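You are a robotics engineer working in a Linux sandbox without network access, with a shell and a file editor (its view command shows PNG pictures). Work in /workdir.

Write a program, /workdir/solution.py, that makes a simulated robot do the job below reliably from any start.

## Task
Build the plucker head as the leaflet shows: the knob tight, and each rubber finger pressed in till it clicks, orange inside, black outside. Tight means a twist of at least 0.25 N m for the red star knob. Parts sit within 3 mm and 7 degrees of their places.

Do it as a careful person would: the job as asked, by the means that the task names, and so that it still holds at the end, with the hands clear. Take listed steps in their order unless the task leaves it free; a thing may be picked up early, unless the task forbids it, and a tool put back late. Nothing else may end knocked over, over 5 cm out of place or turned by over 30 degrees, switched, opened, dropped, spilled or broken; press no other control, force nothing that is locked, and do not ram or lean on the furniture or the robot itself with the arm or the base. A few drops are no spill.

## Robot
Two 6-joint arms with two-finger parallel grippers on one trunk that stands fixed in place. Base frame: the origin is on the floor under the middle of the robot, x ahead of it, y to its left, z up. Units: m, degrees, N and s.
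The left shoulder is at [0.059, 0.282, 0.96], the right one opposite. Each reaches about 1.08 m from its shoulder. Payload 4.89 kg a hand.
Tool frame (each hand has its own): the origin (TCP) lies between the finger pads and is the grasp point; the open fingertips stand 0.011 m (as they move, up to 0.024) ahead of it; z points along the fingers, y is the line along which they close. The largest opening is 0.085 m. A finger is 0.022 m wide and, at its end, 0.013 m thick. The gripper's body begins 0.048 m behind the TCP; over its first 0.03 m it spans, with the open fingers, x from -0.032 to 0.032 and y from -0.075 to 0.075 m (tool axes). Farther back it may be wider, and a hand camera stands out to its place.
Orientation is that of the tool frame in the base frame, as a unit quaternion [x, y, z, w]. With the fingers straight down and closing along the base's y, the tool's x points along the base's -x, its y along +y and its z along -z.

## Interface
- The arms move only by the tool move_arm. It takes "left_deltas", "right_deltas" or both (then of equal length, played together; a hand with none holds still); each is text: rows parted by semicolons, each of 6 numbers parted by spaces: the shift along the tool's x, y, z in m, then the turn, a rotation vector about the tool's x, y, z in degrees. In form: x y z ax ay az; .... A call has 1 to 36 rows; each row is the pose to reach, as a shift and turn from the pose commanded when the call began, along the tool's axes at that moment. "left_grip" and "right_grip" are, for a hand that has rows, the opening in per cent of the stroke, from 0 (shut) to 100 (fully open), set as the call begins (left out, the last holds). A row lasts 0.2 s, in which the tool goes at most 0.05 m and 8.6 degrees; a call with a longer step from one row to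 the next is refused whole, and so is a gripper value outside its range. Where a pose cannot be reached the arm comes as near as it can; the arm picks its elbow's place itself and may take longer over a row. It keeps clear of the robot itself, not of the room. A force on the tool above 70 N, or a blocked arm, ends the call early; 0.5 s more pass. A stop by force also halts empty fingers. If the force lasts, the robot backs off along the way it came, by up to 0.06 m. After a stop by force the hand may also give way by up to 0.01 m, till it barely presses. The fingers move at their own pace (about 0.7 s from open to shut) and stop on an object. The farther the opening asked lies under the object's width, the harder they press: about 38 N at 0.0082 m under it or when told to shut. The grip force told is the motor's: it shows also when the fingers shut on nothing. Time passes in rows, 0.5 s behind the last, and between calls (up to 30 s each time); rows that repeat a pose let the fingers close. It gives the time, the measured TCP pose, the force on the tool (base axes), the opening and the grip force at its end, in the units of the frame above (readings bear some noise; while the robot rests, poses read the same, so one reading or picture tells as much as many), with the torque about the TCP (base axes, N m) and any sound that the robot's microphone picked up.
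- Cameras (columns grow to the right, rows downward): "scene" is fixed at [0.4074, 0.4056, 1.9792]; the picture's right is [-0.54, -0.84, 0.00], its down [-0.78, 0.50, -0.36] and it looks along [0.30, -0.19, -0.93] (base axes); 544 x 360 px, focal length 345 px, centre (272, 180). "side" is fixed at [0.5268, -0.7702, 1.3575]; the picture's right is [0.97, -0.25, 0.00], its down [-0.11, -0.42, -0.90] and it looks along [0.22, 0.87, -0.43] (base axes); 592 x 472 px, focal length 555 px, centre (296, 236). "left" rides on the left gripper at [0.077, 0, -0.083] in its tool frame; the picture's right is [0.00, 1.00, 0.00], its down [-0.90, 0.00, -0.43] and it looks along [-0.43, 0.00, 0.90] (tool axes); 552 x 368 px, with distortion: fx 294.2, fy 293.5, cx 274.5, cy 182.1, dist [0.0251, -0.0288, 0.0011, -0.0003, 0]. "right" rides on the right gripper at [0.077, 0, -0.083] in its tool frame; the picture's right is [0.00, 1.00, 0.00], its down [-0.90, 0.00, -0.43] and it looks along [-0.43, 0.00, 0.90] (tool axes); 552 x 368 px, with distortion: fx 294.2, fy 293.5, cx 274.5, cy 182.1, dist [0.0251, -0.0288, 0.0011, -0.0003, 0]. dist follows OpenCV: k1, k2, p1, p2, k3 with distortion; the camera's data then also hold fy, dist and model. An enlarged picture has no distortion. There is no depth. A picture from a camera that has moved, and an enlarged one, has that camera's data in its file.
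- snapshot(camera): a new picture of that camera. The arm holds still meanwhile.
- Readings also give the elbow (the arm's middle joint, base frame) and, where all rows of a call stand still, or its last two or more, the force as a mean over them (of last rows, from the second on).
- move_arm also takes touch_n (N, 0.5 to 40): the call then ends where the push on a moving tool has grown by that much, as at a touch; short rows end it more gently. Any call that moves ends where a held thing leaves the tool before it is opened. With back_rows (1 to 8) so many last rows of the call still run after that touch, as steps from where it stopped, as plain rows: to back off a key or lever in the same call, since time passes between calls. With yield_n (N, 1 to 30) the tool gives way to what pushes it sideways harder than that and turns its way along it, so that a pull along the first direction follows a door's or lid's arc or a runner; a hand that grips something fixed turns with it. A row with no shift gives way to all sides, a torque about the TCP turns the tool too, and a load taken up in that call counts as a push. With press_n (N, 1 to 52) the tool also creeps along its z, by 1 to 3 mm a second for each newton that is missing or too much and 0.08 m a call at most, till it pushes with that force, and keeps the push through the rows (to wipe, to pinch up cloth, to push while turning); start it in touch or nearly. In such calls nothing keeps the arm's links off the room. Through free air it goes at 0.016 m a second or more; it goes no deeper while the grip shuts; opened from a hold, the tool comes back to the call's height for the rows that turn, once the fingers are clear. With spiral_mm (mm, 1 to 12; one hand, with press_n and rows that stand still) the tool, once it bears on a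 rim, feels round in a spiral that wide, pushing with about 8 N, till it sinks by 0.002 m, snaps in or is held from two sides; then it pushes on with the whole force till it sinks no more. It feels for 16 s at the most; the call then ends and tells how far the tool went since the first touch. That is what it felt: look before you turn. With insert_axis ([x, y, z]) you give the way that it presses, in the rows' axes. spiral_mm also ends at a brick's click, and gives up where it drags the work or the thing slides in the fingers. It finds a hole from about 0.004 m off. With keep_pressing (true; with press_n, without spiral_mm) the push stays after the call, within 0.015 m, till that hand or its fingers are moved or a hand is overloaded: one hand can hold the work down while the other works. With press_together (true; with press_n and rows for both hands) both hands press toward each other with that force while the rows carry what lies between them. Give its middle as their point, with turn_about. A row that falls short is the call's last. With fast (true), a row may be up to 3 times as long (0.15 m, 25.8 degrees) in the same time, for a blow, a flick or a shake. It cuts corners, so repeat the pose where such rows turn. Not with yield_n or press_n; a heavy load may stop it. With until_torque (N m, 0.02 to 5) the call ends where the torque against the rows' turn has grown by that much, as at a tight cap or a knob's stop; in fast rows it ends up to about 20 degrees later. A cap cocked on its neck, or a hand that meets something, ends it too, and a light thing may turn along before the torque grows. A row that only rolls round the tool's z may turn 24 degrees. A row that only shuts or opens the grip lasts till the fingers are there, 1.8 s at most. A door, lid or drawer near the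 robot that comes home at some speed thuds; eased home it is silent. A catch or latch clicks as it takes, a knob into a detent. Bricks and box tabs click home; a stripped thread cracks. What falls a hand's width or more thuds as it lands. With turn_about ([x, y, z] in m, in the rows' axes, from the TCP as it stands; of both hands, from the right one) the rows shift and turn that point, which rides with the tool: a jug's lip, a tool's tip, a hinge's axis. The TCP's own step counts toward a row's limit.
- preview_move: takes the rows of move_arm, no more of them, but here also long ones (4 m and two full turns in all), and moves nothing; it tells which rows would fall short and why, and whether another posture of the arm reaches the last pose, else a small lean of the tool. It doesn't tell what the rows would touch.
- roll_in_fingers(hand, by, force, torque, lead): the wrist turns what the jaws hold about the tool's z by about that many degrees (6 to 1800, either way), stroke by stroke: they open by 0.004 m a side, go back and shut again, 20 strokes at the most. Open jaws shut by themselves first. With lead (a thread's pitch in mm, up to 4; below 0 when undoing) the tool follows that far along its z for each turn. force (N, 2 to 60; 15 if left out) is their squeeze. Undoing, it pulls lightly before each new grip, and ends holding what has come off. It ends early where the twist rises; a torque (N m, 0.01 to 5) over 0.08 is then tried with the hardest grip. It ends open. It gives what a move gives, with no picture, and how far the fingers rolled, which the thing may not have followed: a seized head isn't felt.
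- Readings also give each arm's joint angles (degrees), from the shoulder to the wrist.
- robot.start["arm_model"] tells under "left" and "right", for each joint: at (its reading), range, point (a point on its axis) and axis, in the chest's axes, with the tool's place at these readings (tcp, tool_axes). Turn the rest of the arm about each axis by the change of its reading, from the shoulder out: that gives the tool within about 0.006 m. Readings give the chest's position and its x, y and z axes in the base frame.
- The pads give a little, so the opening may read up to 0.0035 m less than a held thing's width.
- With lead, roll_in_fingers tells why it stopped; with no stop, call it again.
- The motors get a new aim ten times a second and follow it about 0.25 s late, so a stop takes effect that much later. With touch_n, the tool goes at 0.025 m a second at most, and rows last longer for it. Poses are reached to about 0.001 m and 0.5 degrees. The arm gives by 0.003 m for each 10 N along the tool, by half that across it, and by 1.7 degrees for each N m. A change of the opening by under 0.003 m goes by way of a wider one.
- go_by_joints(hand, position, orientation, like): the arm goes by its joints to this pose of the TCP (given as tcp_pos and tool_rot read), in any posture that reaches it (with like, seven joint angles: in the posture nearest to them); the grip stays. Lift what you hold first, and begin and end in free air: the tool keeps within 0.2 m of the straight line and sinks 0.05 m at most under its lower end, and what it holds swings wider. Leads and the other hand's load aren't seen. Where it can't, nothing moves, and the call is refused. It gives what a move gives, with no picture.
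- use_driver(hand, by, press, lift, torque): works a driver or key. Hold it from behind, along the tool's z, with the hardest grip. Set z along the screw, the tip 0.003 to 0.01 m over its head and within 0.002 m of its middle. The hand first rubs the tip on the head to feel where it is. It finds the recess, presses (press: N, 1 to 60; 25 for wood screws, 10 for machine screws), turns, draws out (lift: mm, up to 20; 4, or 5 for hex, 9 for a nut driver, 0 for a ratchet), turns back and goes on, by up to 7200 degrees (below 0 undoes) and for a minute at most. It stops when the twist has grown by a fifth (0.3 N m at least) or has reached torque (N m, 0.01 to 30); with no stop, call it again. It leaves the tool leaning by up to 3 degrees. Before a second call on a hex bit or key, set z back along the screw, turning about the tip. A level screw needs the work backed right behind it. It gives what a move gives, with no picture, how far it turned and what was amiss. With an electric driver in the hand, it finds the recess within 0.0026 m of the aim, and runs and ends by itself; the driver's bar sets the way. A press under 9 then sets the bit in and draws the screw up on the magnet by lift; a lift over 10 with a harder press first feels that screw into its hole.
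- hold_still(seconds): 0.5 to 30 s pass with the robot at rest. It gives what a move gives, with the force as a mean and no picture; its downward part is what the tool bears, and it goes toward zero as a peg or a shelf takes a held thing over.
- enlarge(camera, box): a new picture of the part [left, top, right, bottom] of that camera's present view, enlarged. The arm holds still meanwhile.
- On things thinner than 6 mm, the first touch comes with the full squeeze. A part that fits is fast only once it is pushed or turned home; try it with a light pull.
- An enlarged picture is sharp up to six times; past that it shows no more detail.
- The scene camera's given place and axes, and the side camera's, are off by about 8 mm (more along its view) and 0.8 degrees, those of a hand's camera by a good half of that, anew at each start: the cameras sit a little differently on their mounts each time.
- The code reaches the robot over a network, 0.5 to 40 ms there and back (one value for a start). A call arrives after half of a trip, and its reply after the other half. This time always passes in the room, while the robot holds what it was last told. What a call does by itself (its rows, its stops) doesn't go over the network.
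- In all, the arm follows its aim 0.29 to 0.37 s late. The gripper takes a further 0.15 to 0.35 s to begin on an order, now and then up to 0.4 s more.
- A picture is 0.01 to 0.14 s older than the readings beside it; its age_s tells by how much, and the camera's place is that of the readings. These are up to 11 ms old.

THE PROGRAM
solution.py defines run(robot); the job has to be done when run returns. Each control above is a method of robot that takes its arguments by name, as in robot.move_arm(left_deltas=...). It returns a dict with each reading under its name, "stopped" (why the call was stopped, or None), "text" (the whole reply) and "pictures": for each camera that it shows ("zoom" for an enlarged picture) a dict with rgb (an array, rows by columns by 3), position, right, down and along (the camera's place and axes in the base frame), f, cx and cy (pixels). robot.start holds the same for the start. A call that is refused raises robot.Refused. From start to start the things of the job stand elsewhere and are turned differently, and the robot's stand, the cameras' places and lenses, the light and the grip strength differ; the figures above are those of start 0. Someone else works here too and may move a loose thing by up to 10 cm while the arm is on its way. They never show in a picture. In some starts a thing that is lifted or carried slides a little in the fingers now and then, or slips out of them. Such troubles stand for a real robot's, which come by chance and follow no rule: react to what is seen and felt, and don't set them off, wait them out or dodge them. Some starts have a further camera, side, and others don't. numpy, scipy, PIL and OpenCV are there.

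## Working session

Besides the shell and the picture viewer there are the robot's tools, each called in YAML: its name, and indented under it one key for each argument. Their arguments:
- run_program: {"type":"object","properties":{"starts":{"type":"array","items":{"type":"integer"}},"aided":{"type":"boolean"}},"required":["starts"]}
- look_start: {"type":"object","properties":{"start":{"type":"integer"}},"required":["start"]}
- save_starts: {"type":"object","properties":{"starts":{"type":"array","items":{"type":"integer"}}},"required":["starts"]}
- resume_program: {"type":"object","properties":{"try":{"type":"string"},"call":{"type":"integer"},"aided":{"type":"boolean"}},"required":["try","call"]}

Start 0 reads:
time_s: 0.0
left_tcp_pos: [0.4839, 0.2826, 1.2102]
left_tool_rot: [0.0, 1.0, 0.0, 0.0]
left_wrist_force: [-0.4, -0.1, -0.4]
left_torque: [0.03, 0.01, -0.02]
left_opening: 0.0852
left_grip_force: 0.0
left_joint angles: [0.4, -8.2, 0.0, 87.6, 79.5, 90.0, 0.4]
left_elbow: [-0.0004, 0.4142, 1.3793]
right_tcp_pos: [0.5354, -0.1662, 1.186]
right_tool_rot: [0.0, 1.0, 0.0, 0.0]
right_wrist_force: [0.5, -0.4, 0.0]
right_torque: [0.02, 0.0, -0.02]
right_opening: 0.085
right_grip_force: 0.0
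right_joint angles: [13.7, 4.4, 0.0, 79.2, 83.5, 90.0, 13.7]
right_elbow: [0.0883, -0.4056, 1.38]
chest position: [0.0, 0.0001, 0.9601]
chest axes: [[1.0, 0.0, 0.0], [0.0, 1.0, 0.0], [0.0, 0.0, 1.0]]
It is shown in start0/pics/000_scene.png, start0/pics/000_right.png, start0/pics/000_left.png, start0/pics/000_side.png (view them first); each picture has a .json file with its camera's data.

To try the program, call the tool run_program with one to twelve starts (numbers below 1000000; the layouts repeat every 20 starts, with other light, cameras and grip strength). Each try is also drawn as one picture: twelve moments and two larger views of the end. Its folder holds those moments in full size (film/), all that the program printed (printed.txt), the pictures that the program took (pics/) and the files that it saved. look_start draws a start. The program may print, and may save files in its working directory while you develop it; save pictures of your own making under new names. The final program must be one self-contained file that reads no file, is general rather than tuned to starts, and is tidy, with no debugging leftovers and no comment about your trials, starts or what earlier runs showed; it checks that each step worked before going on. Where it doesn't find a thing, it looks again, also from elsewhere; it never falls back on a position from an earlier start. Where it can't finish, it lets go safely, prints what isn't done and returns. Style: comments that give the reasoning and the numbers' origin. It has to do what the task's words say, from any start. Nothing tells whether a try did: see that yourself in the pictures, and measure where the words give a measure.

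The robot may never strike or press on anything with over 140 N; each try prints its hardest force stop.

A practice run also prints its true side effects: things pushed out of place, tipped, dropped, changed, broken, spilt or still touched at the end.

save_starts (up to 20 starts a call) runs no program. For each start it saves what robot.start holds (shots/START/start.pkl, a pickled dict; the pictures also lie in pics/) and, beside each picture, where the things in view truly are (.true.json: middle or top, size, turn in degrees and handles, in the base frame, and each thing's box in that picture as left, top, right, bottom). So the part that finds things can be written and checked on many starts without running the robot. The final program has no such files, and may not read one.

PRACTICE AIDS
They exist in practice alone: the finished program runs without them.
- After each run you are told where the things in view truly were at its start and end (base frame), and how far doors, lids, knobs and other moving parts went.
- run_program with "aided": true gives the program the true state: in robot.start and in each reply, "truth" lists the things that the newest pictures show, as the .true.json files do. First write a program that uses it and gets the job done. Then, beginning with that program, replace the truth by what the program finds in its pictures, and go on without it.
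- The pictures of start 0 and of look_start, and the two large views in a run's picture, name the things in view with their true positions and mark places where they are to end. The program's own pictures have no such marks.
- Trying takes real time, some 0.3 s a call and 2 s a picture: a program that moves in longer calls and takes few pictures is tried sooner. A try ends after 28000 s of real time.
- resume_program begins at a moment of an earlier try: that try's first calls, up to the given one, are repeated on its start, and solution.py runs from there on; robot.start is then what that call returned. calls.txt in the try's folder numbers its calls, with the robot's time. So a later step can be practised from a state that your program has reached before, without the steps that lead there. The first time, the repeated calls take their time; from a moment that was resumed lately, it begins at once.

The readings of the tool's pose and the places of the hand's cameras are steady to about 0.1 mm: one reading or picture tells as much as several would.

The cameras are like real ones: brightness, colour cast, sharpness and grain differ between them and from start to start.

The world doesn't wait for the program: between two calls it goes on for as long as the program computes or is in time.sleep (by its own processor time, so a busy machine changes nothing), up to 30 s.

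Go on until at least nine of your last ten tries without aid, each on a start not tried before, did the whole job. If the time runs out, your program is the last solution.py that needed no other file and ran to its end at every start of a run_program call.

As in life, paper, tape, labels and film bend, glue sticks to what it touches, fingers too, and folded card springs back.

```bash
cd /workdir; ls -laR . | head -50; cat start0/pics/*.json; nproc; free -g; python3 -V
```

```text
.:
total 16
drwxr-xr-x  4 agent agent 4096 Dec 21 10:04 .
drwxr-xr-x 22 root  root  4096 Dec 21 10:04 ..
drwxr-xr-x  2 agent agent 4096 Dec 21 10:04 pics
drwxr-xr-x  3 agent agent 4096 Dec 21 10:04 start0

./pics:
total 8
drwxr-xr-x 2 agent agent 4096 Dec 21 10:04 .
drwxr-xr-x 4 agent agent 4096 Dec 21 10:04 ..

./start0:
total 12
drwxr-xr-x 3 agent agent 4096 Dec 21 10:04 .
drwxr-xr-x 4 agent agent 4096 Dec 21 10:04 ..
drwxr-xr-x 2 agent agent 4096 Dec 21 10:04 pics

./start0/pics:
total 1316
drwxr-xr-x 2 agent agent   4096 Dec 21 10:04 .
drwxr-xr-x 3 agent agent   4096 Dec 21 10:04 ..
-rw-r--r-- 1 agent agent    276 Jan  1  1970 000_left.json
-rw-r--r-- 1 agent agent 267836 Jan  1  1970 000_left.png
-rw-r--r-- 1 agent agent    276 Jan  1  1970 000_right.json
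-rw-r--r-- 1 agent agent 261874 Jan  1  1970 000_right.png
-rw-r--r-- 1 agent agent    197 Jan  1  1970 000_scene.json
-rw-r--r-- 1 agent agent 341245 Jan  1  1970 000_scene.png
-rw-r--r-- 1 agent agent    199 Jan  1  1970 000_side.json
-rw-r--r-- 1 agent agent 442717 Jan  1  1970 000_side.png
{"position": [0.4066, 0.2824, 1.2935], "right": [0.0011, 1.0, -0.0012], "down": [0.9027, -0.0004, 0.4303], "along": [0.4303, -0.0015, -0.9027], "f": 294.2, "cx": 274.5, "cy": 182.1, "fy": 293.5, "dist": [0.0251, -0.0288, 0.0011, -0.0003, 0], "model": "radial", "age_s": 0.041}{"position": [0.4584, -0.1675, 1.269], "right": [0.0016, 1.0, -0.0002], "down": [0.9027, -0.0013, 0.4303], "along": [0.4303, -0.0009, -0.9027], "f": 294.2, "cx": 274.5, "cy": 182.1, "fy": 293.5, "dist": [0.0251, -0.0288, 0.0011, -0.0003, 0], "model": "radial", "age_s": 0.029}{"position": [0.4074, 0.4056, 1.9792], "right": [-0.5412, -0.8409, 0.0], "down": [-0.7845, 0.5049, -0.36], "along": [0.3028, -0.1948, -0.9329], "f": 345.4, "cx": 272.0, "cy": 180.0, "age_s": 0.101}{"position": [0.5268, -0.7702, 1.3575], "right": [0.9686, -0.2488, 0.0], "down": [-0.1069, -0.4163, -0.9029], "along": [0.2246, 0.8745, -0.4298], "f": 555.4, "cx": 296.0, "cy": 236.0, "age_s": 0.061}2
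               total        used        free      shared  buff/cache   available
Mem:               3           0           3           0           0           3
Swap:              0           0           0
Python 3.13.15
```

View /workdir/start0/pics/000_scene.png

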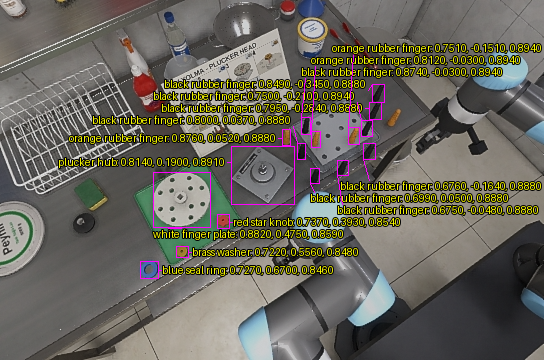

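View /workdir/start0/pics/000_side.png

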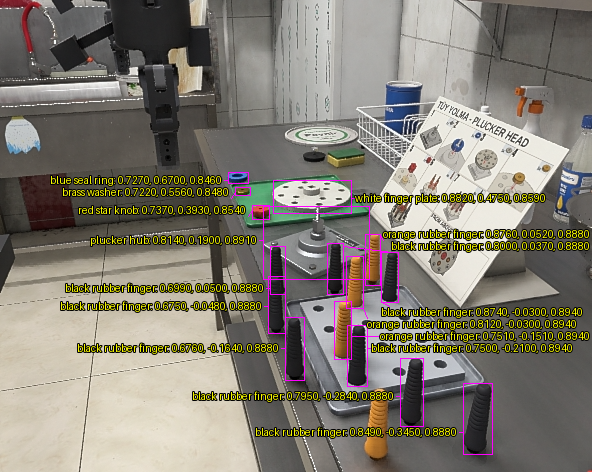

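View /workdir/start0/pics/000_left.png

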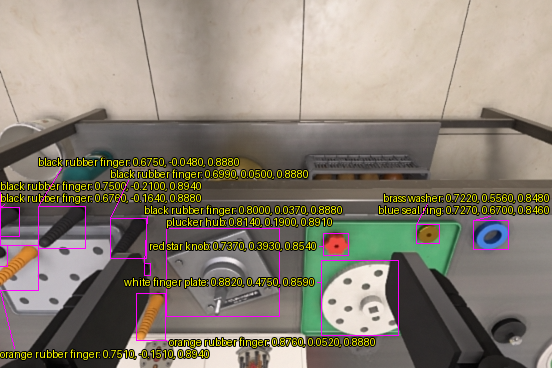

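View /workdir/start0/pics/000_right.png

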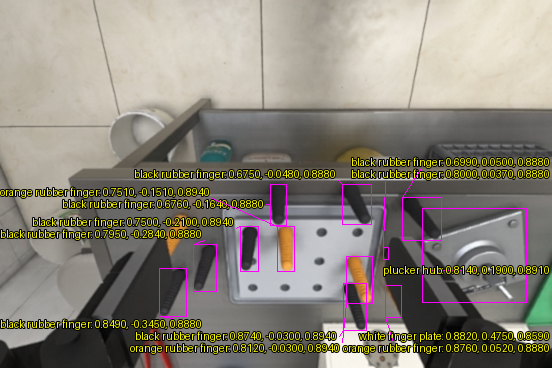

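save_starts:
  starts: [0,1,2,3,4,5,6,7,8,9,10,11,12,13,14,15,16,17,18,19]

```text
shots/0: start.pkl, pics/000_scene.true.json, pics/000_right.true.json, pics/000_left.true.json, pics/000_side.true.json
shots/1: start.pkl, pics/000_scene.true.json, pics/000_right.true.json, pics/000_left.true.json, pics/000_side.true.json
shots/2: start.pkl, pics/000_scene.true.json, pics/000_right.true.json, pics/000_left.true.json, pics/000_side.true.json
shots/3: start.pkl, pics/000_scene.true.json, pics/000_right.true.json, pics/000_left.true.json, pics/000_side.true.json
shots/4: start.pkl, pics/000_scene.true.json, pics/000_right.true.json, pics/000_left.true.json, pics/000_side.true.json
shots/5: start.pkl, pics/000_scene.true.json, pics/000_right.true.json, pics/000_left.true.json, pics/000_side.true.json
shots/6: start.pkl, pics/000_scene.true.json, pics/000_right.true.json, pics/000_left.true.json, pics/000_side.true.json
shots/7: start.pkl, pics/000_scene.true.json, pics/000_right.true.json, pics/000_left.true.json, pics/000_side.true.json
shots/8: start.pkl, pics/000_scene.true.json, pics/000_right.true.json, pics/000_left.true.json, pics/000_side.true.json
shots/9: start.pkl, pics/000_scene.true.json, pics/000_right.true.json, pics/000_left.true.json, pics/000_side.true.json
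shots/10: start.pkl, pics/000_scene.true.json, pics/000_right.true.json, pics/000_left.true.json, pics/000_side.true.json
shots/11: start.pkl, pics/000_scene.true.json, pics/000_right.true.json, pics/000_left.true.json, pics/000_side.true.json
shots/12: start.pkl, pics/000_scene.true.json, pics/000_right.true.json, pics/000_left.true.json, pics/000_side.true.json
shots/13: start.pkl, pics/000_scene.true.json, pics/000_right.true.json, pics/000_left.true.json, pics/000_side.true.json
shots/14: start.pkl, pics/000_scene.true.json, pics/000_right.true.json, pics/000_left.true.json, pics/000_side.true.json
shots/15: start.pkl, pics/000_scene.true.json, pics/000_right.true.json, pics/000_left.true.json, pics/000_side.true.json
shots/16: start.pkl, pics/000_scene.true.json, pics/000_right.true.json, pics/000_left.true.json, pics/000_side.true.json
shots/17: start.pkl, pics/000_scene.true.json, pics/000_right.true.json, pics/000_left.true.json, pics/000_side.true.json
shots/18: start.pkl, pics/000_scene.true.json, pics/000_right.true.json, pics/000_left.true.json, pics/000_side.true.json
shots/19: start.pkl, pics/000_scene.true.json, pics/000_right.true.json, pics/000_left.true.json, pics/000_side.true.json
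```

```bash
cd /workdir; ls shots/0 shots/0/pics; cat shots/0/pics/000_scene.true.json; echo; python3 -c "
import pickle
s=pickle.load(open('shots/0/start.pkl','rb'))
for k,v in s.items():
    if k=='pictures':
        for c,p in v.items(): print(c,{a:(b if a!='rgb' else b.shape) for a,b in p.items()})
    else: print(k,':',v)
"; pip list 2>/dev/null
```

```text
shots/0:
pics
start.pkl

shots/0/pics:
000_left.json
000_left.png
000_left.true.json
000_right.json
000_right.png
000_right.true.json
000_scene.json
000_scene.png
000_scene.true.json
000_side.json
000_side.png
000_side.true.json
{"time_s": 0.0, "things": [{"name": "plucker hub", "centre": [0.814, 0.19, 0.891], "size": [0.16, 0.16, 0.102], "yaw": 112.0, "tilt": 0, "foot_top_z": [0.84, 0.941], "box": [231, 146, 294, 204]}, {"name": "blue seal ring", "centre": [0.727, 0.67, 0.846], "size": [0.054, 0.054, 0.012], "yaw": -47.0, "tilt": 0, "foot_top_z": [0.84, 0.852], "box": [140, 261, 158, 278]}, {"name": "white finger plate", "centre": [0.882, 0.475, 0.859], "size": [0.194, 0.194, 0.03], "yaw": -70.0, "tilt": 0, "foot_top_z": [0.844, 0.874], "box": [153, 172, 210, 227]}, {"name": "brass washer", "centre": [0.722, 0.556, 0.848], "size": [0.036, 0.036, 0.009], "yaw": 77.0, "tilt": 0, "foot_top_z": [0.844, 0.853], "box": [176, 246, 188, 257]}, {"name": "red star knob", "centre": [0.737, 0.393, 0.854], "size": [0.042, 0.042, 0.021], "yaw": -90.0, "tilt": 0, "foot_top_z": [0.844, 0.865], "box": [217, 214, 229, 228]}, {"name": "black rubber finger", "centre": [0.795, -0.284, 0.888], "size": [0.027, 0.027, 0.097], "yaw": 65.0, "tilt": 0, "foot_top_z": [0.84, 0.937], "box": [369, 102, 381, 119]}, {"name": "black rubber finger", "centre": [0.676, -0.164, 0.888], "size": [0.027, 0.027, 0.097], "yaw": 71.0, "tilt": 0, "foot_top_z":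 [0.84, 0.937], "box": [363, 143, 375, 159]}, {"name": "black rubber finger", "centre": [0.75, -0.21, 0.894], "size": [0.027, 0.027, 0.097], "yaw": -90.0, "tilt": 0, "foot_top_z": [0.846, 0.943], "box": [361, 120, 372, 136]}, {"name": "black rubber finger", "centre": [0.8, 0.037, 0.888], "size": [0.027, 0.027, 0.097], "yaw": -143.0, "tilt": 0, "foot_top_z": [0.84, 0.937], "box": [297, 143, 305, 159]}, {"name": "black rubber finger", "centre": [0.849, -0.345, 0.888], "size": [0.027, 0.027, 0.097], "yaw": -151.0, "tilt": 0, "foot_top_z": [0.84, 0.937], "box": [372, 84, 384, 102]}, {"name": "black rubber finger", "centre": [0.874, -0.03, 0.894], "size": [0.027, 0.027, 0.097], "yaw": -90.0, "tilt": 0, "foot_top_z": [0.846, 0.943], "box": [301, 117, 310, 134]}, {"name": "black rubber finger", "centre": [0.699, 0.05, 0.888], "size": [0.027, 0.027, 0.097], "yaw": 68.0, "tilt": 0, "foot_top_z": [0.84, 0.937], "box": [310, 168, 319, 183]}, {"name": "black rubber finger", "centre": [0.675, -0.048, 0.888], "size": [0.027, 0.027, 0.097], "yaw": 144.0, "tilt": 0, "foot_top_z": [0.84, 0.937], "box": [337, 160, 348, 175]}, {"name": "orange rubber finger", "centre": [0.876, 0.052, 0.888], "size": [0.027, 0.027, 0.097], "yaw": -21.0, "tilt": 0, "foot_top_z": [0.84, 0.937], "box": [282, 129, 290, 145]}, {"name": "orange rubber finger", "centre": [0.812, -0.03, 0.894], "size": [0.027, 0.027, 0.097], "yaw": -90.0, "tilt": 0, "foot_top_z": [0.846, 0.943], "box": [311, 131, 320, 147]}, {"name": "orange rubber finger", "centre": [0.751, -0.151, 0.894], "size": [0.027, 0.027, 0.097], "yaw": -74.0, "tilt": 0, "foot_top_z": [0.846, 0.943], "box": [348, 127, 359, 144]}]}
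stopped : None
text : time_s: 0.0
left_tcp_pos: [0.4839, 0.2826, 1.2102]
left_tool_rot: [0.0, 1.0, 0.0, 0.0]
left_wrist_force: [-0.4, -0.1, -0.4]
left_torque: [0.03, 0.01, -0.02]
left_opening: 0.0852
left_grip_force: 0.0
left_joint angles: [0.4, -8.2, 0.0, 87.6, 79.5, 90.0, 0.4]
left_elbow: [-0.0004, 0.4142, 1.3793]
right_tcp_pos: [0.5354, -0.1662, 1.186]
right_tool_rot: [0.0, 1.0, 0.0, 0.0]
right_wrist_force: [0.5, -0.4, 0.0]
right_torque: [0.02, 0.0, -0.02]
right_opening: 0.085
right_grip_force: 0.0
right_joint angles: [13.7, 4.4, 0.0, 79.2, 83.5, 90.0, 13.7]
right_elbow: [0.0883, -0.4056, 1.38]
chest position: [0.0, 0.0001, 0.9601]
chest axes: [[1.0, 0.0, 0.0], [0.0, 1.0, 0.0], [0.0, 0.0, 1.0]]
time_s : 0.0
left_tcp_pos : [0.4839, 0.2826, 1.2102]
left_tool_rot : [0.0, 1.0, 0.0, 0.0]
left_wrist_force : [-0.4, -0.1, -0.4]
left_torque : [0.03, 0.01, -0.02]
left_opening : 0.0852
left_grip_force : 0.0
left_joint angles : [0.4, -8.2, 0.0, 87.6, 79.5, 90.0, 0.4]
left_elbow : [-0.0004, 0.4142, 1.3793]
right_tcp_pos : [0.5354, -0.1662, 1.186]
right_tool_rot : [0.0, 1.0, 0.0, 0.0]
right_wrist_force : [0.5, -0.4, 0.0]
right_torque : [0.02, 0.0, -0.02]
right_opening : 0.085
right_grip_force : 0.0
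right_joint angles : [13.7, 4.4, 0.0, 79.2, 83.5, 90.0, 13.7]
right_elbow : [0.0883, -0.4056, 1.38]
chest position : [0.0, 0.0001, 0.9601]
chest axes : [[1.0, 0.0, 0.0], [0.0, 1.0, 0.0], [0.0, 0.0, 1.0]]
scene {'position': array([0.4074, 0.4056, 1.9792]), 'right': array([-0.5412, -0.8409,  0.    ]), 'down': array([-0.7845,  0.5049, -0.36  ]), 'along': array([ 0.3028, -0.1948, -0.9329]), 'f': 345.4, 'cx': 272.0, 'cy': 180.0, 'age_s': 0.101, 'rgb': (360, 544, 3)}
right {'position': array([ 0.4584, -0.1675,  1.269 ]), 'right': array([ 1.6e-03,  1.0e+00, -2.0e-04]), 'down': array([ 0.9027, -0.0013,  0.4303]), 'along': array([ 4.303e-01, -9.000e-04, -9.027e-01]), 'f': 294.2, 'cx': 274.5, 'cy': 182.1, 'fy': 293.5, 'dist': array([ 0.0251, -0.0288,  0.0011, -0.0003,  0.    ]), 'model': 'radial', 'age_s': 0.029, 'rgb': (368, 552, 3)}
left {'position': array([0.4066, 0.2824, 1.2935]), 'right': array([ 0.0011,  1.    , -0.0012]), 'down': array([ 9.027e-01, -4.000e-04,  4.303e-01]), 'along': array([ 0.4303, -0.0015, -0.9027]), 'f': 294.2, 'cx': 274.5, 'cy': 182.1, 'fy': 293.5, 'dist': array([ 0.0251, -0.0288,  0.0011, -0.0003,  0.    ]), 'model': 'radial', 'age_s': 0.041, 'rgb': (368, 552, 3)}
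side {'position': array([ 0.5268, -0.7702,  1.3575]), 'right': array([ 0.9686, -0.2488,  0.    ]), 'down': array([-0.1069, -0.4163, -0.9029]), 'along': array([ 0.2246,  0.8745, -0.4298]), 'f': 555.4, 'cx': 296.0, 'cy': 236.0, 'age_s': 0.061, 'rgb': (472, 592, 3)}
arm_model : {'left': {'at': [0.43, -8.17, 0.0, 87.63, 79.47, 89.98, 0.45], 'range': [[-170.0, 170.0], [-95.0, 112.0], [0.0, 0.0], [2.0, 164.0], [-66.0, 273.0], [-170.0, 170.0], [-175.0, 175.0]], 'point': [[0.06, 0.42, 0.0], [0.059, 0.282, 0.0], [0.059, 0.282, 0.0], [-0.0005, 0.4135, 0.4207], [0.3849, 0.4105, 0.4924], [0.384, 0.2835, 0.4924], [0.484, 0.2828, 0.3924]], 'axis': [[0.0, 0.0, -1.0], [0.0076, 1.0, 0.0], [0.0, 0.0, 0.0], [0.0076, 1.0, 0.0], [-0.0076, -1.0, 0.0], [1.0, -0.0076, 0.0003], [-0.0003, 0.0004, 1.0]], 'slides': [False, False, False, False, False, False, False], 'tcp': [0.484, 0.2827, 0.2504], 'tool_axes': [[-1.0, -0.0002, -0.0003], [-0.0002, 1.0, -0.0004], [0.0003, -0.0004, -1.0]]}, 'right': {'at': [13.69, 4.36, 0.0, 79.15, 83.52, 89.99, 13.69], 'range': [[-170.0, 170.0], [-95.0, 112.0], [0.0, 0.0], [2.0, 164.0], [-66.0, 273.0], [-170.0, 170.0], [-175.0, 175.0]], 'point': [[0.06, -0.42, 0.0], [0.0273, -0.2859, 0.0], [0.0273, -0.2859, 0.0], [0.0897, -0.4056, 0.4238], [0.4682, -0.3134, 0.468], [0.4381, -0.19, 0.468], [0.5353, -0.1663, 0.3681]], 'axis': [[0.0, 0.0, 1.0], [-0.2366, 0.9716, 0.0], [0.0, 0.0, 0.0], [-0.2366, 0.9716, 0.0], [0.2366, -0.9716, 0.0], [-0.9716, -0.2366, -0.0001], [0.0001, 0.0002, -1.0]], 'slides': [False, False, False, False, False, False, False], 'tcp': [0.5353, -0.1663, 0.226], 'tool_axes': [[-1.0, 0.0, -0.0001], [0.0, 1.0, 0.0002], [0.0001, 0.0002, -1.0]]}}
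```

```bash
cd /workdir; python3 -c "
import pickle,json,os,numpy as np
from PIL import Image
ims=[]
for i in range(20):
    s=pickle.load(open(f'shots/{i}/start.pkl','rb'))
    print(i, list(s['pictures']), s['left_tcp_pos'], s['right_tcp_pos'], s['chest position'], s['left_tool_rot'], s['right_tool_rot'], s['pictures']['scene']['position'], s['pictures']['scene']['f'],s['pictures']['scene']['rgb'].shape, s['pictures']['left']['rgb'].shape, s['pictures']['left']['f'])
    th={}
    for c in s['pictures']:
        for t in json.load(open(f'shots/{i}/pics/000_{c}.true.json'))['things']:
            th[(t['name'],tuple(t['centre']))]=t
    for k,t in th.items():
        if 'rubber' not in k[0]: print('   ',k,t['size'],t['yaw'],t['tilt'],t['foot_top_z'])
    print('    ',sum('black' in k[0] for k in th),sum('orange' in k[0] for k in th), [(k[0][0],)+k[1]+((t['tilt'],) if t['tilt'] else ()) for k,t in th.items() if 'rubber' in k[0]])
    ims.append(s['pictures']['scene']['rgb'])
for j in range(2):
    W=Image.new('RGB',(3*640,4*420))
    for k,im in enumerate(ims[j*10:j*10+10]):
        W.paste(Image.fromarray(im),((k%3)*640,(k//3)*420))
    W.save(f'pics/scenes{j}.png')
"; python3 -c "import cv2,scipy,numpy;print(cv2.__version__,scipy.__version__,numpy.__version__)"; python3 -c "import matplotlib; print('mpl')"; python3 -c "import torch"; python3 -c "import sklearn"
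```

```text
0 ['scene', 'right', 'left', 'side'] [0.4839, 0.2826, 1.2102] [0.5354, -0.1662, 1.186] [0.0, 0.0001, 0.9601] [0.0, 1.0, 0.0, 0.0] [0.0, 1.0, 0.0, 0.0] [0.4074 0.4056 1.9792] 345.4 (360, 544, 3) (368, 552, 3) 294.2
    ('plucker hub', (0.814, 0.19, 0.891)) [0.16, 0.16, 0.102] 112.0 0 [0.84, 0.941]
    ('blue seal ring', (0.727, 0.67, 0.846)) [0.054, 0.054, 0.012] -47.0 0 [0.84, 0.852]
    ('white finger plate', (0.882, 0.475, 0.859)) [0.194, 0.194, 0.03] -70.0 0 [0.844, 0.874]
    ('brass washer', (0.722, 0.556, 0.848)) [0.036, 0.036, 0.009] 77.0 0 [0.844, 0.853]
    ('red star knob', (0.737, 0.393, 0.854)) [0.042, 0.042, 0.021] -90.0 0 [0.844, 0.865]
     8 3 [('b', 0.795, -0.284, 0.888), ('b', 0.676, -0.164, 0.888), ('b', 0.75, -0.21, 0.894), ('b', 0.8, 0.037, 0.888), ('b', 0.849, -0.345, 0.888), ('b', 0.874, -0.03, 0.894), ('b', 0.699, 0.05, 0.888), ('b', 0.675, -0.048, 0.888), ('o', 0.876, 0.052, 0.888), ('o', 0.812, -0.03, 0.894), ('o', 0.751, -0.151, 0.894)]
1 ['scene', 'right', 'left', 'side'] [0.5392, 0.1531, 1.1301] [0.5199, -0.2091, 1.1575] [0.0001, 0.0001, 0.9601] [0.0, 1.0, 0.0, 0.0] [0.0, 1.0, 0.0, 0.0] [0.4606 0.1463 2.0185] 494.5 (360, 544, 3) (368, 552, 3) 294.2
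    ('plucker hub', (0.73, 0.073, 0.891)) [0.16, 0.16, 0.102] -93.0 0 [0.84, 0.941]
    ('blue seal ring', (0.687, 0.46, 0.85)) [0.054, 0.054, 0.012] -90.0 0 [0.844, 0.856]
    ('white finger plate', (0.832, 0.375, 0.859)) [0.194, 0.194, 0.03] -70.0 0 [0.844, 0.874]
    ('brass washer', (0.628, 0.368, 0.844)) [0.036, 0.036, 0.009] -127.0 0 [0.84, 0.849]
    ('red star knob', (0.653, 0.226, 0.853)) [0.042, 0.042, 0.021] -38.0 14 [0.836, 0.87]
     8 3 [('b', 0.858, -0.017, 0.888), ('b', 0.637, -0.243, 0.888), ('b', 0.642, -0.347, 0.888), ('b', 0.785, -0.369, 0.888), ('b', 0.762, -0.31, 0.894), ('b', 0.632, -0.079, 0.888), ('b', 0.824, -0.19, 0.894), ('b', 0.709, -0.076, 0.888), ('o', 0.835, -0.386, 0.888), ('o', 0.772, -0.075, 0.888), ('o', 0.762, -0.25, 0.894)]
2 ['scene', 'right', 'left', 'side'] [0.5177, 0.2149, 1.1727] [0.5288, -0.1856, 1.1367] [-0.0, -0.0001, 0.96] [0.0, 1.0, 0.0, 0.0] [0.0, 1.0, 0.0, 0.0] [0.4547 0.4146 1.9587] 366.9 (360, 544, 3) (368, 552, 3) 294.2
    ('plucker hub', (0.806, 0.169, 0.891)) [0.16, 0.16, 0.102] 86.0 0 [0.84, 0.941]
    ('blue seal ring', (0.736, 0.593, 0.846)) [0.054, 0.054, 0.012] -84.0 0 [0.84, 0.852]
    ('white finger plate', (0.816, 0.418, 0.859)) [0.194, 0.194, 0.03] -71.0 0 [0.844, 0.874]
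    ('brass washer', (0.668, 0.421, 0.848)) [0.036, 0.036, 0.009] -91.0 0 [0.844, 0.853]
    ('red star knob', (0.637, 0.197, 0.85)) [0.042, 0.042, 0.021] 18.0 0 [0.84, 0.861]
     8 3 [('b', 0.639, -0.192, 0.888), ('b', 0.818, -0.384, 0.888), ('b', 0.674, -0.338, 0.888), ('b', 0.842, 0.051, 0.888), ('b', 0.744, -0.02, 0.888), ('b', 0.641, -0.254, 0.888), ('b', 0.739, -0.336, 0.888), ('b', 0.91, -0.147, 0.855, 98), ('o', 0.812, -0.002, 0.888), ('o', 0.638, 0.071, 0.888), ('o', 0.782, -0.315, 0.888)]
3 ['scene', 'right', 'left', 'side'] [0.3881, 0.0081, 1.2204] [0.539, -0.3828, 1.205] [0.0001, 0.0001, 0.9601] [0.0, 1.0, 0.0, 0.0] [0.0, 1.0, -0.001, 0.0] [0.4341 0.0524 2.0458] 492.5 (360, 544, 3) (368, 552, 3) 294.2
    ('plucker hub', (0.74, -0.028, 0.891)) [0.16, 0.16, 0.102] -89.0 0 [0.84, 0.941]
    ('blue seal ring', (0.819, 0.473, 0.846)) [0.054, 0.054, 0.012] -164.0 0 [0.84, 0.852]
    ('white finger plate', (0.832, 0.275, 0.859)) [0.194, 0.194, 0.03] -70.0 0 [0.844, 0.874]
    ('brass washer', (0.688, 0.094, 0.844)) [0.036, 0.036, 0.009] 25.0 0 [0.84, 0.849]
    ('red star knob', (0.671, 0.231, 0.854)) [0.042, 0.042, 0.021] 174.0 0 [0.844, 0.865]
     8 3 [('b', 0.649, -0.145, 0.888), ('b', 0.7, -0.35, 0.894), ('b', 0.636, -0.499, 0.888), ('b', 0.839, -0.519, 0.888), ('b', 0.623, -0.318, 0.888), ('b', 0.628, -0.234, 0.888), ('b', 0.809, -0.166, 0.888), ('b', 0.824, -0.35, 0.894), ('o', 0.859, -0.139, 0.888), ('o', 0.76, -0.145, 0.888), ('o', 0.685, -0.53, 0.888)]
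4 ['scene', 'right', 'left', 'side'] [0.5745, 0.165, 1.1421] [0.5004, -0.2528, 1.2319] [-0.0001, -0.0001, 0.9601] [0.0, 1.0, 0.0, 0.0] [0.0, 1.0, 0.0, 0.0] [0.45   0.3047 2.0223] 451.2 (360, 544, 3) (368, 552, 3) 294.2
    ('plucker hub', (0.757, 0.173, 0.891)) [0.16, 0.16, 0.102] 97.0 0 [0.84, 0.941]
    ('blue seal ring', (0.687, 0.56, 0.85)) [0.054, 0.054, 0.012] -90.0 0 [0.844, 0.856]
    ('white finger plate', (0.832, 0.475, 0.859)) [0.194, 0.194, 0.03] -70.0 0 [0.844, 0.874]
    ('brass washer', (0.629, 0.399, 0.844)) [0.036, 0.036, 0.009] 13.0 0 [0.84, 0.849]
    ('red star knob', (0.668, 0.482, 0.855)) [0.042, 0.042, 0.021] 5.0 4 [0.843, 0.867]
     8 3 [('b', 0.7, -0.03, 0.894), ('b', 0.748, -0.288, 0.888), ('b', 0.824, 0.051, 0.888), ('b', 0.905, -0.065, 0.87, 74), ('b', 0.655, -0.296, 0.888), ('b', 0.629, -0.104, 0.888), ('b', 0.762, -0.03, 0.894), ('b', 0.629, -0.156, 0.888), ('o', 0.633, 0.061, 0.888), ('o', 0.701, -0.21, 0.894), ('o', 0.827, -0.329, 0.888)]
5 ['scene', 'right', 'left', 'side'] [0.4455, 0.1629, 1.2328] [0.5662, -0.3478, 1.1407] [-0.0001, 0.0002, 0.9599] [0.0, 1.0, 0.0, 0.0] [0.0, 1.0, 0.0, 0.0] [ 0.4521 -0.0608  1.993 ] 467.3 (360, 544, 3) (368, 552, 3) 294.2
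    ('plucker hub', (0.779, 0.113, 0.891)) [0.16, 0.16, 0.102] -174.0 0 [0.84, 0.941]
    ('blue seal ring', (0.7, 0.63, 0.846)) [0.054, 0.054, 0.012] 146.0 0 [0.84, 0.852]
    ('white finger plate', (0.882, 0.425, 0.859)) [0.194, 0.194, 0.03] -70.0 0 [0.844, 0.874]
    ('brass washer', (0.681, 0.274, 0.844)) [0.036, 0.036, 0.009] 169.0 0 [0.84, 0.849]
    ('red star knob', (0.907, 0.219, 0.85)) [0.042, 0.042, 0.021] -85.0 0 [0.84, 0.861]
     8 3 [('b', 0.676, -0.245, 0.888), ('b', 0.96, -0.158, 0.855, 98), ('b', 0.674, -0.162, 0.888), ('b', 0.812, -0.14, 0.894), ('b', 0.795, -0.358, 0.888), ('b', 0.826, 0.248, 0.888), ('b', 0.905, 0.017, 0.888), ('b', 0.809, -0.011, 0.888), ('o', 0.738, -0.382, 0.888), ('o', 0.904, 0.139, 0.888), ('o', 0.712, -0.332, 0.888)]
6 ['scene', 'right', 'left', 'side'] [0.46, 0.1155, 1.1951] [0.5135, -0.2244, 1.1863] [0.0002, -0.0002, 0.96] [0.0, 1.0, 0.0, 0.0] [0.0, 1.0, 0.0, 0.0] [0.4593 0.073  1.9996] 408.0 (360, 544, 3) (368, 552, 3) 294.2
    ('plucker hub', (0.731, 0.08, 0.891)) [0.16, 0.16, 0.102] 91.0 0 [0.84, 0.941]
    ('blue seal ring', (0.687, 0.41, 0.85)) [0.054, 0.054, 0.012] -90.0 0 [0.844, 0.856]
    ('white finger plate', (0.832, 0.325, 0.859)) [0.194, 0.194, 0.03] -70.0 0 [0.844, 0.874]
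    ('brass washer', (0.671, 0.51, 0.844)) [0.036, 0.036, 0.009] 57.0 0 [0.84, 0.849]
    ('red star knob', (0.687, 0.243, 0.854)) [0.042, 0.042, 0.021] -90.0 0 [0.844, 0.865]
     8 3 [('b', 0.771, -0.038, 0.888), ('b', 0.691, -0.098, 0.888), ('b', 0.631, -0.148, 0.888), ('b', 0.85, 0.024, 0.888), ('b', 0.752, -0.431, 0.888), ('b', 0.804, -0.169, 0.894), ('b', 0.759, -0.09, 0.888), ('b', 0.709, -0.439, 0.888), ('o', 0.668, -0.04, 0.888), ('o', 0.839, -0.413, 0.888), ('o', 0.848, -0.058, 0.888)]
7 ['scene', 'right', 'left', 'side'] [0.5206, 0.2085, 1.1532] [0.4867, -0.278, 1.1748] [-0.0, -0.0, 0.96] [0.0, 1.0, 0.0, 0.0] [0.0, 1.0, 0.0, 0.0] [0.4681 0.3779 1.9691] 302.7 (360, 544, 3) (368, 552, 3) 294.2
    ('plucker hub', (0.79, 0.1, 0.891)) [0.16, 0.16, 0.102] 166.0 0 [0.84, 0.941]
    ('blue seal ring', (0.687, 0.46, 0.85)) [0.054, 0.054, 0.012] -90.0 0 [0.844, 0.856]
    ('white finger plate', (0.832, 0.375, 0.859)) [0.194, 0.194, 0.03] -70.0 0 [0.844, 0.874]
    ('brass washer', (0.638, 0.527, 0.844)) [0.036, 0.036, 0.009] -176.0 0 [0.84, 0.849]
    ('red star knob', (0.687, 0.293, 0.854)) [0.042, 0.042, 0.021] -90.0 0 [0.844, 0.865]
     8 3 [('b', 0.802, -0.429, 0.888), ('b', 0.905, -0.14, 0.87, 74), ('b', 0.703, -0.379, 0.888), ('b', 0.842, -0.05, 0.888), ('b', 0.624, -0.015, 0.888), ('b', 0.623, -0.132, 0.888), ('b', 0.773, -0.076, 0.888), ('b', 0.625, -0.31, 0.888), ('o', 0.627, 0.101, 0.888), ('o', 0.678, -0.06, 0.888), ('o', 0.665, -0.437, 0.888)]
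8 ['scene', 'right', 'left', 'side'] [0.4635, 0.0999, 1.1859] [0.5586, -0.39, 1.2042] [-0.0001, -0.0, 0.9601] [0.0, 1.0, 0.0, 0.0] [0.0, 1.0, -0.001, 0.0] [ 0.4268 -0.3099  1.9926] 477.9 (360, 544, 3) (368, 552, 3) 294.2
    ('plucker hub', (0.795, 0.002, 0.891)) [0.16, 0.16, 0.102] 0.0 0 [0.84, 0.941]
    ('blue seal ring', (0.687, 0.41, 0.85)) [0.054, 0.054, 0.012] -90.0 0 [0.844, 0.856]
    ('white finger plate', (0.832, 0.325, 0.859)) [0.194, 0.194, 0.03] -70.0 0 [0.844, 0.874]
    ('brass washer', (0.626, 0.292, 0.844)) [0.036, 0.036, 0.009] 61.0 0 [0.84, 0.849]
    ('red star knob', (0.661, 0.129, 0.85)) [0.042, 0.042, 0.021] 170.0 0 [0.84, 0.861]
     8 3 [('b', 0.744, -0.115, 0.888), ('b', 0.68, -0.116, 0.888), ('b', 0.639, -0.254, 0.888), ('b', 0.762, -0.24, 0.894), ('b', 0.847, -0.425, 0.888), ('b', 0.824, -0.18, 0.894), ('b', 0.701, -0.18, 0.894), ('b', 0.791, -0.418, 0.888), ('o', 0.641, 0.027, 0.888), ('o', 0.856, -0.112, 0.888), ('o', 0.788, -0.478, 0.888)]
9 ['scene', 'right', 'left', 'side'] [0.5402, 0.1502, 1.1445] [0.4805, -0.289, 1.2122] [-0.0, 0.0001, 0.9599] [0.0, 1.0, 0.0, 0.0] [0.0, 1.0, 0.0, 0.0] [ 0.832 -0.344  1.985] 354.7 (360, 544, 3) (368, 552, 3) 294.2
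    ('plucker hub', (0.798, 0.119, 0.891)) [0.16, 0.16, 0.102] 10.0 0 [0.84, 0.941]
    ('blue seal ring', (0.687, 0.46, 0.85)) [0.054, 0.054, 0.012] -90.0 0 [0.844, 0.856]
    ('white finger plate', (0.832, 0.375, 0.859)) [0.194, 0.194, 0.03] -70.0 0 [0.844, 0.874]
    ('brass washer', (0.627, 0.412, 0.844)) [0.036, 0.036, 0.009] -2.0 0 [0.84, 0.849]
    ('red star knob', (0.633, 0.31, 0.853)) [0.042, 0.042, 0.021] 10.0 14 [0.837, 0.869]
     8 3 [('b', 0.713, -0.01, 0.888), ('b', 0.813, -0.406, 0.888), ('b', 0.628, -0.082, 0.888), ('b', 0.812, -0.042, 0.888), ('b', 0.705, -0.439, 0.888), ('b', 0.668, 0.056, 0.888), ('b', 0.824, -0.19, 0.894), ('b', 0.824, -0.25, 0.894), ('o', 0.737, -0.063, 0.888), ('o', 0.637, -0.337, 0.888), ('o', 0.762, -0.25, 0.894)]
10 ['scene', 'right', 'left', 'side'] [0.4697, 0.0666, 1.1346] [0.5312, -0.3983, 1.2222] [0.0, -0.0001, 0.9601] [0.0, 1.0, 0.0, 0.0] [0.0, 1.0, -0.001, 0.0] [ 0.4607 -0.1966  1.9966] 494.5 (360, 544, 3) (368, 552, 3) 294.2
    ('plucker hub', (0.704, -0.01, 0.891)) [0.16, 0.16, 0.102] -78.0 0 [0.84, 0.941]
    ('blue seal ring', (0.776, 0.464, 0.846)) [0.054, 0.054, 0.012] -126.0 0 [0.84, 0.852]
    ('white finger plate', (0.832, 0.275, 0.859)) [0.194, 0.194, 0.03] -70.0 0 [0.844, 0.874]
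    ('brass washer', (0.62, 0.211, 0.844)) [0.036, 0.036, 0.009] 152.0 0 [0.84, 0.849]
    ('red star knob', (0.687, 0.193, 0.854)) [0.042, 0.042, 0.021] -90.0 0 [0.844, 0.865]
     8 3 [('b', 0.697, -0.231, 0.894), ('b', 0.839, -0.464, 0.888), ('b', 0.638, -0.397, 0.888), ('b', 0.765, -0.142, 0.888), ('b', 0.934, -0.336, 0.855, 98), ('b', 0.847, -0.074, 0.888), ('b', 0.83, -0.264, 0.894), ('b', 0.894, -0.148, 0.859, 92), ('o', 0.624, -0.222, 0.888), ('o', 0.847, 0.061, 0.888), ('o', 0.63, -0.323, 0.888)]
11 ['scene', 'right', 'left', 'side'] [0.5667, 0.3037, 1.1261] [0.5089, -0.2348, 1.1401] [-0.0, 0.0, 0.96] [0.0, 1.0, 0.0, 0.0] [0.0, 1.0, 0.0, 0.0] [ 0.8838 -0.059   2.048 ] 304.6 (360, 544, 3) (368, 552, 3) 294.2
    ('plucker hub', (0.838, 0.138, 0.891)) [0.16, 0.16, 0.102] 82.0 0 [0.84, 0.941]
    ('blue seal ring', (0.737, 0.51, 0.85)) [0.054, 0.054, 0.012] -90.0 0 [0.844, 0.856]
    ('white finger plate', (0.882, 0.425, 0.859)) [0.194, 0.194, 0.03] -70.0 0 [0.844, 0.874]
    ('brass washer', (0.897, 0.622, 0.844)) [0.036, 0.036, 0.009] 30.0 0 [0.84, 0.849]
    ('red star knob', (0.682, 0.351, 0.853)) [0.042, 0.042, 0.021] -166.0 14 [0.837, 0.869]
     8 3 [('b', 0.689, 0.024, 0.888), ('b', 0.68, -0.169, 0.888), ('b', 0.679, -0.277, 0.888), ('b', 0.96, -0.279, 0.855, 98), ('b', 0.888, -0.337, 0.888), ('b', 0.689, -0.353, 0.888), ('b', 0.874, -0.14, 0.894), ('b', 0.915, 0.004, 0.854, 98), ('o', 0.825, -0.395, 0.888), ('o', 0.835, -0.014, 0.888), ('o', 0.678, -0.082, 0.888)]
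12 ['scene', 'right', 'left', 'side'] [0.5415, 0.1448, 1.1685] [0.5134, -0.2248, 1.1551] [-0.0, -0.0, 0.96] [0.0, 1.0, 0.0, 0.0] [0.0, 1.0, 0.0, 0.0] [0.3172 0.1582 2.3359] 494.5 (360, 544, 3) (368, 552, 3) 294.2
    ('plucker hub', (0.758, 0.092, 0.891)) [0.16, 0.16, 0.102] -103.0 0 [0.84, 0.941]
    ('blue seal ring', (0.689, 0.456, 0.85)) [0.054, 0.054, 0.012] -90.0 0 [0.844, 0.856]
    ('white finger plate', (0.834, 0.371, 0.859)) [0.194, 0.194, 0.03] -70.0 0 [0.844, 0.874]
    ('brass washer', (0.696, 0.553, 0.844)) [0.036, 0.036, 0.009] -56.0 0 [0.84, 0.849]
    ('red star knob', (0.669, 0.31, 0.855)) [0.042, 0.042, 0.021] -14.0 4 [0.843, 0.868]
     8 3 [('b', 0.7, -0.13, 0.894), ('b', 0.645, -0.05, 0.888), ('b', 0.643, -0.317, 0.888), ('b', 0.644, -0.125, 0.888), ('b', 0.783, -0.448, 0.888), ('b', 0.785, -0.048, 0.888), ('b', 0.621, -0.258, 0.888), ('b', 0.91, -0.184, 0.855, 98), ('o', 0.698, -0.066, 0.888), ('o', 0.625, 0.065, 0.888), ('o', 0.802, -0.387, 0.888)]
13 ['scene', 'right', 'left', 'side'] [0.5013, 0.2509, 1.1903] [0.5915, -0.2187, 1.143] [0.0001, -0.0, 0.96] [0.0, 1.0, 0.0, 0.0] [0.0, 1.0, 0.0, 0.0] [0.4242 0.2169 2.0008] 494.5 (360, 544, 3) (368, 552, 3) 294.2
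    ('plucker hub', (0.819, 0.093, 0.891)) [0.16, 0.16, 0.102] 81.0 0 [0.84, 0.941]
    ('blue seal ring', (0.725, 0.489, 0.85)) [0.054, 0.054, 0.012] -92.0 0 [0.844, 0.856]
    ('white finger plate', (0.867, 0.399, 0.859)) [0.194, 0.194, 0.03] -72.0 0 [0.844, 0.874]
    ('brass washer', (0.719, 0.404, 0.848)) [0.036, 0.036, 0.009] -92.0 0 [0.844, 0.853]
    ('red star knob', (0.676, 0.199, 0.85)) [0.042, 0.042, 0.021] 82.0 0 [0.84, 0.861]
     8 3 [('b', 0.672, -0.265, 0.888), ('b', 0.679, -0.206, 0.888), ('b', 0.945, -0.129, 0.882, 53), ('b', 0.765, -0.389, 0.888), ('b', 0.726, -0.062, 0.888), ('b', 0.674, -0.039, 0.888), ('b', 0.812, -0.034, 0.888), ('b', 0.874, -0.25, 0.894), ('o', 0.689, 0.089, 0.888), ('o', 0.703, -0.389, 0.888), ('o', 0.675, -0.137, 0.888)]
14 ['scene', 'right', 'left', 'side'] [0.4495, 0.1507, 1.2226] [0.4451, -0.1645, 1.2135] [-0.0001, -0.0001, 0.96] [0.0, 1.0, 0.0, 0.0] [0.0, 1.0, 0.0, 0.001] [ 0.4175 -0.1057  1.9826] 494.5 (360, 544, 3) (368, 552, 3) 294.2
    ('plucker hub', (0.816, 0.154, 0.891)) [0.16, 0.16, 0.102] -77.0 0 [0.84, 0.941]
    ('blue seal ring', (0.655, 0.239, 0.846)) [0.054, 0.054, 0.012] -90.0 0 [0.84, 0.852]
    ('white finger plate', (0.832, 0.425, 0.859)) [0.194, 0.194, 0.03] -70.0 0 [0.844, 0.874]
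    ('brass washer', (0.684, 0.425, 0.848)) [0.036, 0.036, 0.009] -90.0 0 [0.844, 0.853]
    ('red star knob', (0.687, 0.343, 0.854)) [0.042, 0.042, 0.021] -90.0 0 [0.844, 0.865]
     8 3 [('b', 0.763, -0.022, 0.888), ('b', 0.639, -0.031, 0.888), ('b', 0.7, -0.26, 0.894), ('b', 0.667, 0.015, 0.888), ('b', 0.647, -0.333, 0.888), ('b', 0.627, -0.209, 0.888), ('b', 0.91, -0.165, 0.855, 98), ('b', 0.829, 0.023, 0.888), ('o', 0.629, -0.284, 0.888), ('o', 0.676, 0.097, 0.888), ('o', 0.715, -0.33, 0.888)]
15 ['scene', 'right', 'left', 'side'] [0.4491, 0.1526, 1.2062] [0.5921, -0.3908, 1.1674] [-0.0002, 0.0, 0.96] [0.0, 1.0, 0.0, 0.0] [0.0, 1.0, -0.001, 0.0] [0.7053 0.1214 2.0688] 321.4 (360, 544, 3) (368, 552, 3) 294.2
    ('plucker hub', (0.784, 0.104, 0.891)) [0.16, 0.16, 0.102] -118.0 0 [0.84, 0.941]
    ('blue seal ring', (0.737, 0.46, 0.85)) [0.054, 0.054, 0.012] -90.0 0 [0.844, 0.856]
    ('white finger plate', (0.882, 0.375, 0.859)) [0.194, 0.194, 0.03] -70.0 0 [0.844, 0.874]
    ('brass washer', (0.677, 0.385, 0.844)) [0.036, 0.036, 0.009] -30.0 0 [0.84, 0.849]
    ('red star knob', (0.737, 0.293, 0.854)) [0.042, 0.042, 0.021] -90.0 0 [0.844, 0.865]
     8 3 [('b', 0.75, -0.13, 0.894), ('b', 0.678, -0.093, 0.888), ('b', 0.692, -0.194, 0.888), ('b', 0.759, -0.061, 0.888), ('b', 0.897, -0.423, 0.851, 94), ('b', 0.874, -0.13, 0.894), ('b', 0.827, -0.426, 0.851, 94), ('b', 0.75, -0.389, 0.888), ('o', 0.693, -0.343, 0.888), ('o', 0.895, -0.049, 0.888), ('o', 0.674, -0.253, 0.888)]
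16 ['scene', 'right', 'left', 'side'] [0.5168, 0.2168, 1.1603] [0.504, -0.2449, 1.2059] [0.0, 0.0, 0.9599] [0.0, 1.0, 0.0, 0.0] [0.0, 1.0, 0.0, 0.0] [0.474  0.1122 1.985 ] 426.6 (360, 544, 3) (368, 552, 3) 294.2
    ('plucker hub', (0.84, 0.114, 0.891)) [0.16, 0.16, 0.102] -104.0 0 [0.84, 0.941]
    ('blue seal ring', (0.787, 0.46, 0.85)) [0.054, 0.054, 0.012] -90.0 0 [0.844, 0.856]
    ('white finger plate', (0.932, 0.375, 0.859)) [0.194, 0.194, 0.03] -70.0 0 [0.844, 0.874]
    ('brass washer', (0.802, 0.578, 0.844)) [0.036, 0.036, 0.009] 2.0 0 [0.84, 0.849]
    ('red star knob', (0.733, 0.276, 0.853)) [0.042, 0.042, 0.021] -121.0 14 [0.836, 0.87]
     8 3 [('b', 0.748, -0.365, 0.888), ('b', 0.876, -0.387, 0.888), ('b', 0.741, -0.033, 0.888), ('b', 0.725, -0.141, 0.888), ('b', 0.736, -0.289, 0.888), ('b', 0.832, -0.033, 0.888), ('b', 0.931, -0.026, 0.888), ('b', 0.924, -0.25, 0.894), ('o', 0.743, -0.228, 0.888), ('o', 0.944, -0.406, 0.888), ('o', 0.801, -0.383, 0.888)]
17 ['scene', 'right', 'left', 'side'] [0.5416, 0.2945, 1.1466] [0.5218, -0.2051, 1.1821] [0.0002, -0.0001, 0.9598] [0.0, 1.0, 0.0, 0.0] [0.0, 1.0, 0.0, 0.0] [ 0.5202 -0.0597  1.9938] 371.0 (360, 544, 3) (368, 552, 3) 294.2
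    ('plucker hub', (0.905, 0.212, 0.891)) [0.16, 0.16, 0.102] 110.0 0 [0.84, 0.941]
    ('blue seal ring', (0.791, 0.559, 0.85)) [0.054, 0.054, 0.012] -91.0 0 [0.844, 0.856]
    ('white finger plate', (0.933, 0.47, 0.859)) [0.194, 0.194, 0.03] -71.0 0 [0.844, 0.874]
    ('brass washer', (0.863, 0.682, 0.844)) [0.036, 0.036, 0.009] -155.0 0 [0.84, 0.849]
    ('red star knob', (0.768, 0.411, 0.855)) [0.042, 0.042, 0.021] -104.0 4 [0.843, 0.867]
     8 3 [('b', 0.8, -0.03, 0.894), ('b', 0.739, -0.018, 0.888), ('b', 0.785, 0.041, 0.888), ('b', 0.875, 0.04, 0.888), ('b', 0.912, -0.294, 0.889), ('b', 0.742, -0.085, 0.888), ('b', 0.922, 0.061, 0.888), ('b', 0.808, -0.288, 0.888), ('o', 0.725, -0.147, 0.888), ('o', 0.739, -0.285, 0.888), ('o', 0.725, -0.199, 0.888)]
18 ['scene', 'right', 'left', 'side'] [0.5272, 0.19, 1.1713] [0.5298, -0.2741, 1.1639] [-0.0, 0.0001, 0.96] [0.0, 1.0, 0.0, 0.0] [0.0, 1.0, 0.0, 0.0] [0.4619 0.0227 2.0288] 475.0 (360, 544, 3) (368, 552, 3) 294.2
    ('plucker hub', (0.747, 0.07, 0.891)) [0.16, 0.16, 0.102] -90.0 0 [0.84, 0.941]
    ('blue seal ring', (0.687, 0.46, 0.85)) [0.054, 0.054, 0.012] -90.0 0 [0.844, 0.856]
    ('white finger plate', (0.832, 0.375, 0.859)) [0.194, 0.194, 0.03] -70.0 0 [0.844, 0.874]
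    ('brass washer', (0.627, 0.363, 0.844)) [0.036, 0.036, 0.009] 37.0 0 [0.84, 0.849]
    ('red star knob', (0.728, 0.198, 0.85)) [0.042, 0.042, 0.021] -86.0 0 [0.84, 0.861]
     8 3 [('b', 0.638, -0.045, 0.888), ('b', 0.63, -0.255, 0.888), ('b', 0.873, -0.038, 0.851, 94), ('b', 0.763, -0.072, 0.888), ('b', 0.629, -0.142, 0.888), ('b', 0.629, 0.125, 0.888), ('b', 0.829, -0.204, 0.894), ('b', 0.757, -0.373, 0.888), ('o', 0.825, -0.044, 0.889), ('o', 0.849, -0.398, 0.888), ('o', 0.707, -0.364, 0.888)]
19 ['scene', 'right', 'left', 'side'] [0.4524, 0.1429, 1.2044] [0.5927, -0.386, 1.1726] [-0.0, 0.0, 0.9601] [0.0, 1.0, 0.0, 0.0] [0.0, 1.0, -0.001, 0.0] [ 0.4379 -0.1304  2.0055] 494.5 (360, 544, 3) (368, 552, 3) 294.2
    ('plucker hub', (0.747, 0.02, 0.891)) [0.16, 0.16, 0.102] -90.0 0 [0.84, 0.941]
    ('blue seal ring', (0.704, 0.521, 0.846)) [0.054, 0.054, 0.012] -148.0 0 [0.84, 0.852]
    ('white finger plate', (0.832, 0.325, 0.859)) [0.194, 0.194, 0.03] -70.0 0 [0.844, 0.874]
    ('brass washer', (0.648, 0.341, 0.849)) [0.036, 0.036, 0.009] -150.0 0 [0.845, 0.854]
    ('red star knob', (0.63, 0.193, 0.853)) [0.042, 0.042, 0.021] 70.0 13 [0.837, 0.869]
     8 3 [('b', 0.751, -0.118, 0.888), ('b', 0.624, -0.231, 0.888), ('b', 0.625, -0.334, 0.888), ('b', 0.67, -0.09, 0.888), ('b', 0.825, -0.36, 0.894), ('b', 0.816, -0.092, 0.888), ('b', 0.857, 0.013, 0.888), ('b', 0.824, -0.3, 0.894), ('o', 0.642, -0.158, 0.888), ('o', 0.634, -0.035, 0.888), ('o', 0.845, -0.476, 0.888)]
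4.12.0 1.16.1 2.3.5Traceback (most recent call last):
  File "<string>", line 1, in <module>
    import matplotlib; print('mpl')
    ^^^^^^^^^^^^^^^^^
ModuleNotFoundError: No module named 'matplotlib'
Traceback (most recent call last):
  File "<string>", line 1, in <module>
    import torch
ModuleNotFoundError: No module named 'torch'
Traceback (most recent call last):
  File "<string>", line 1, in <module>
    import sklearn
ModuleNotFoundError: No module named 'sklearn'
```

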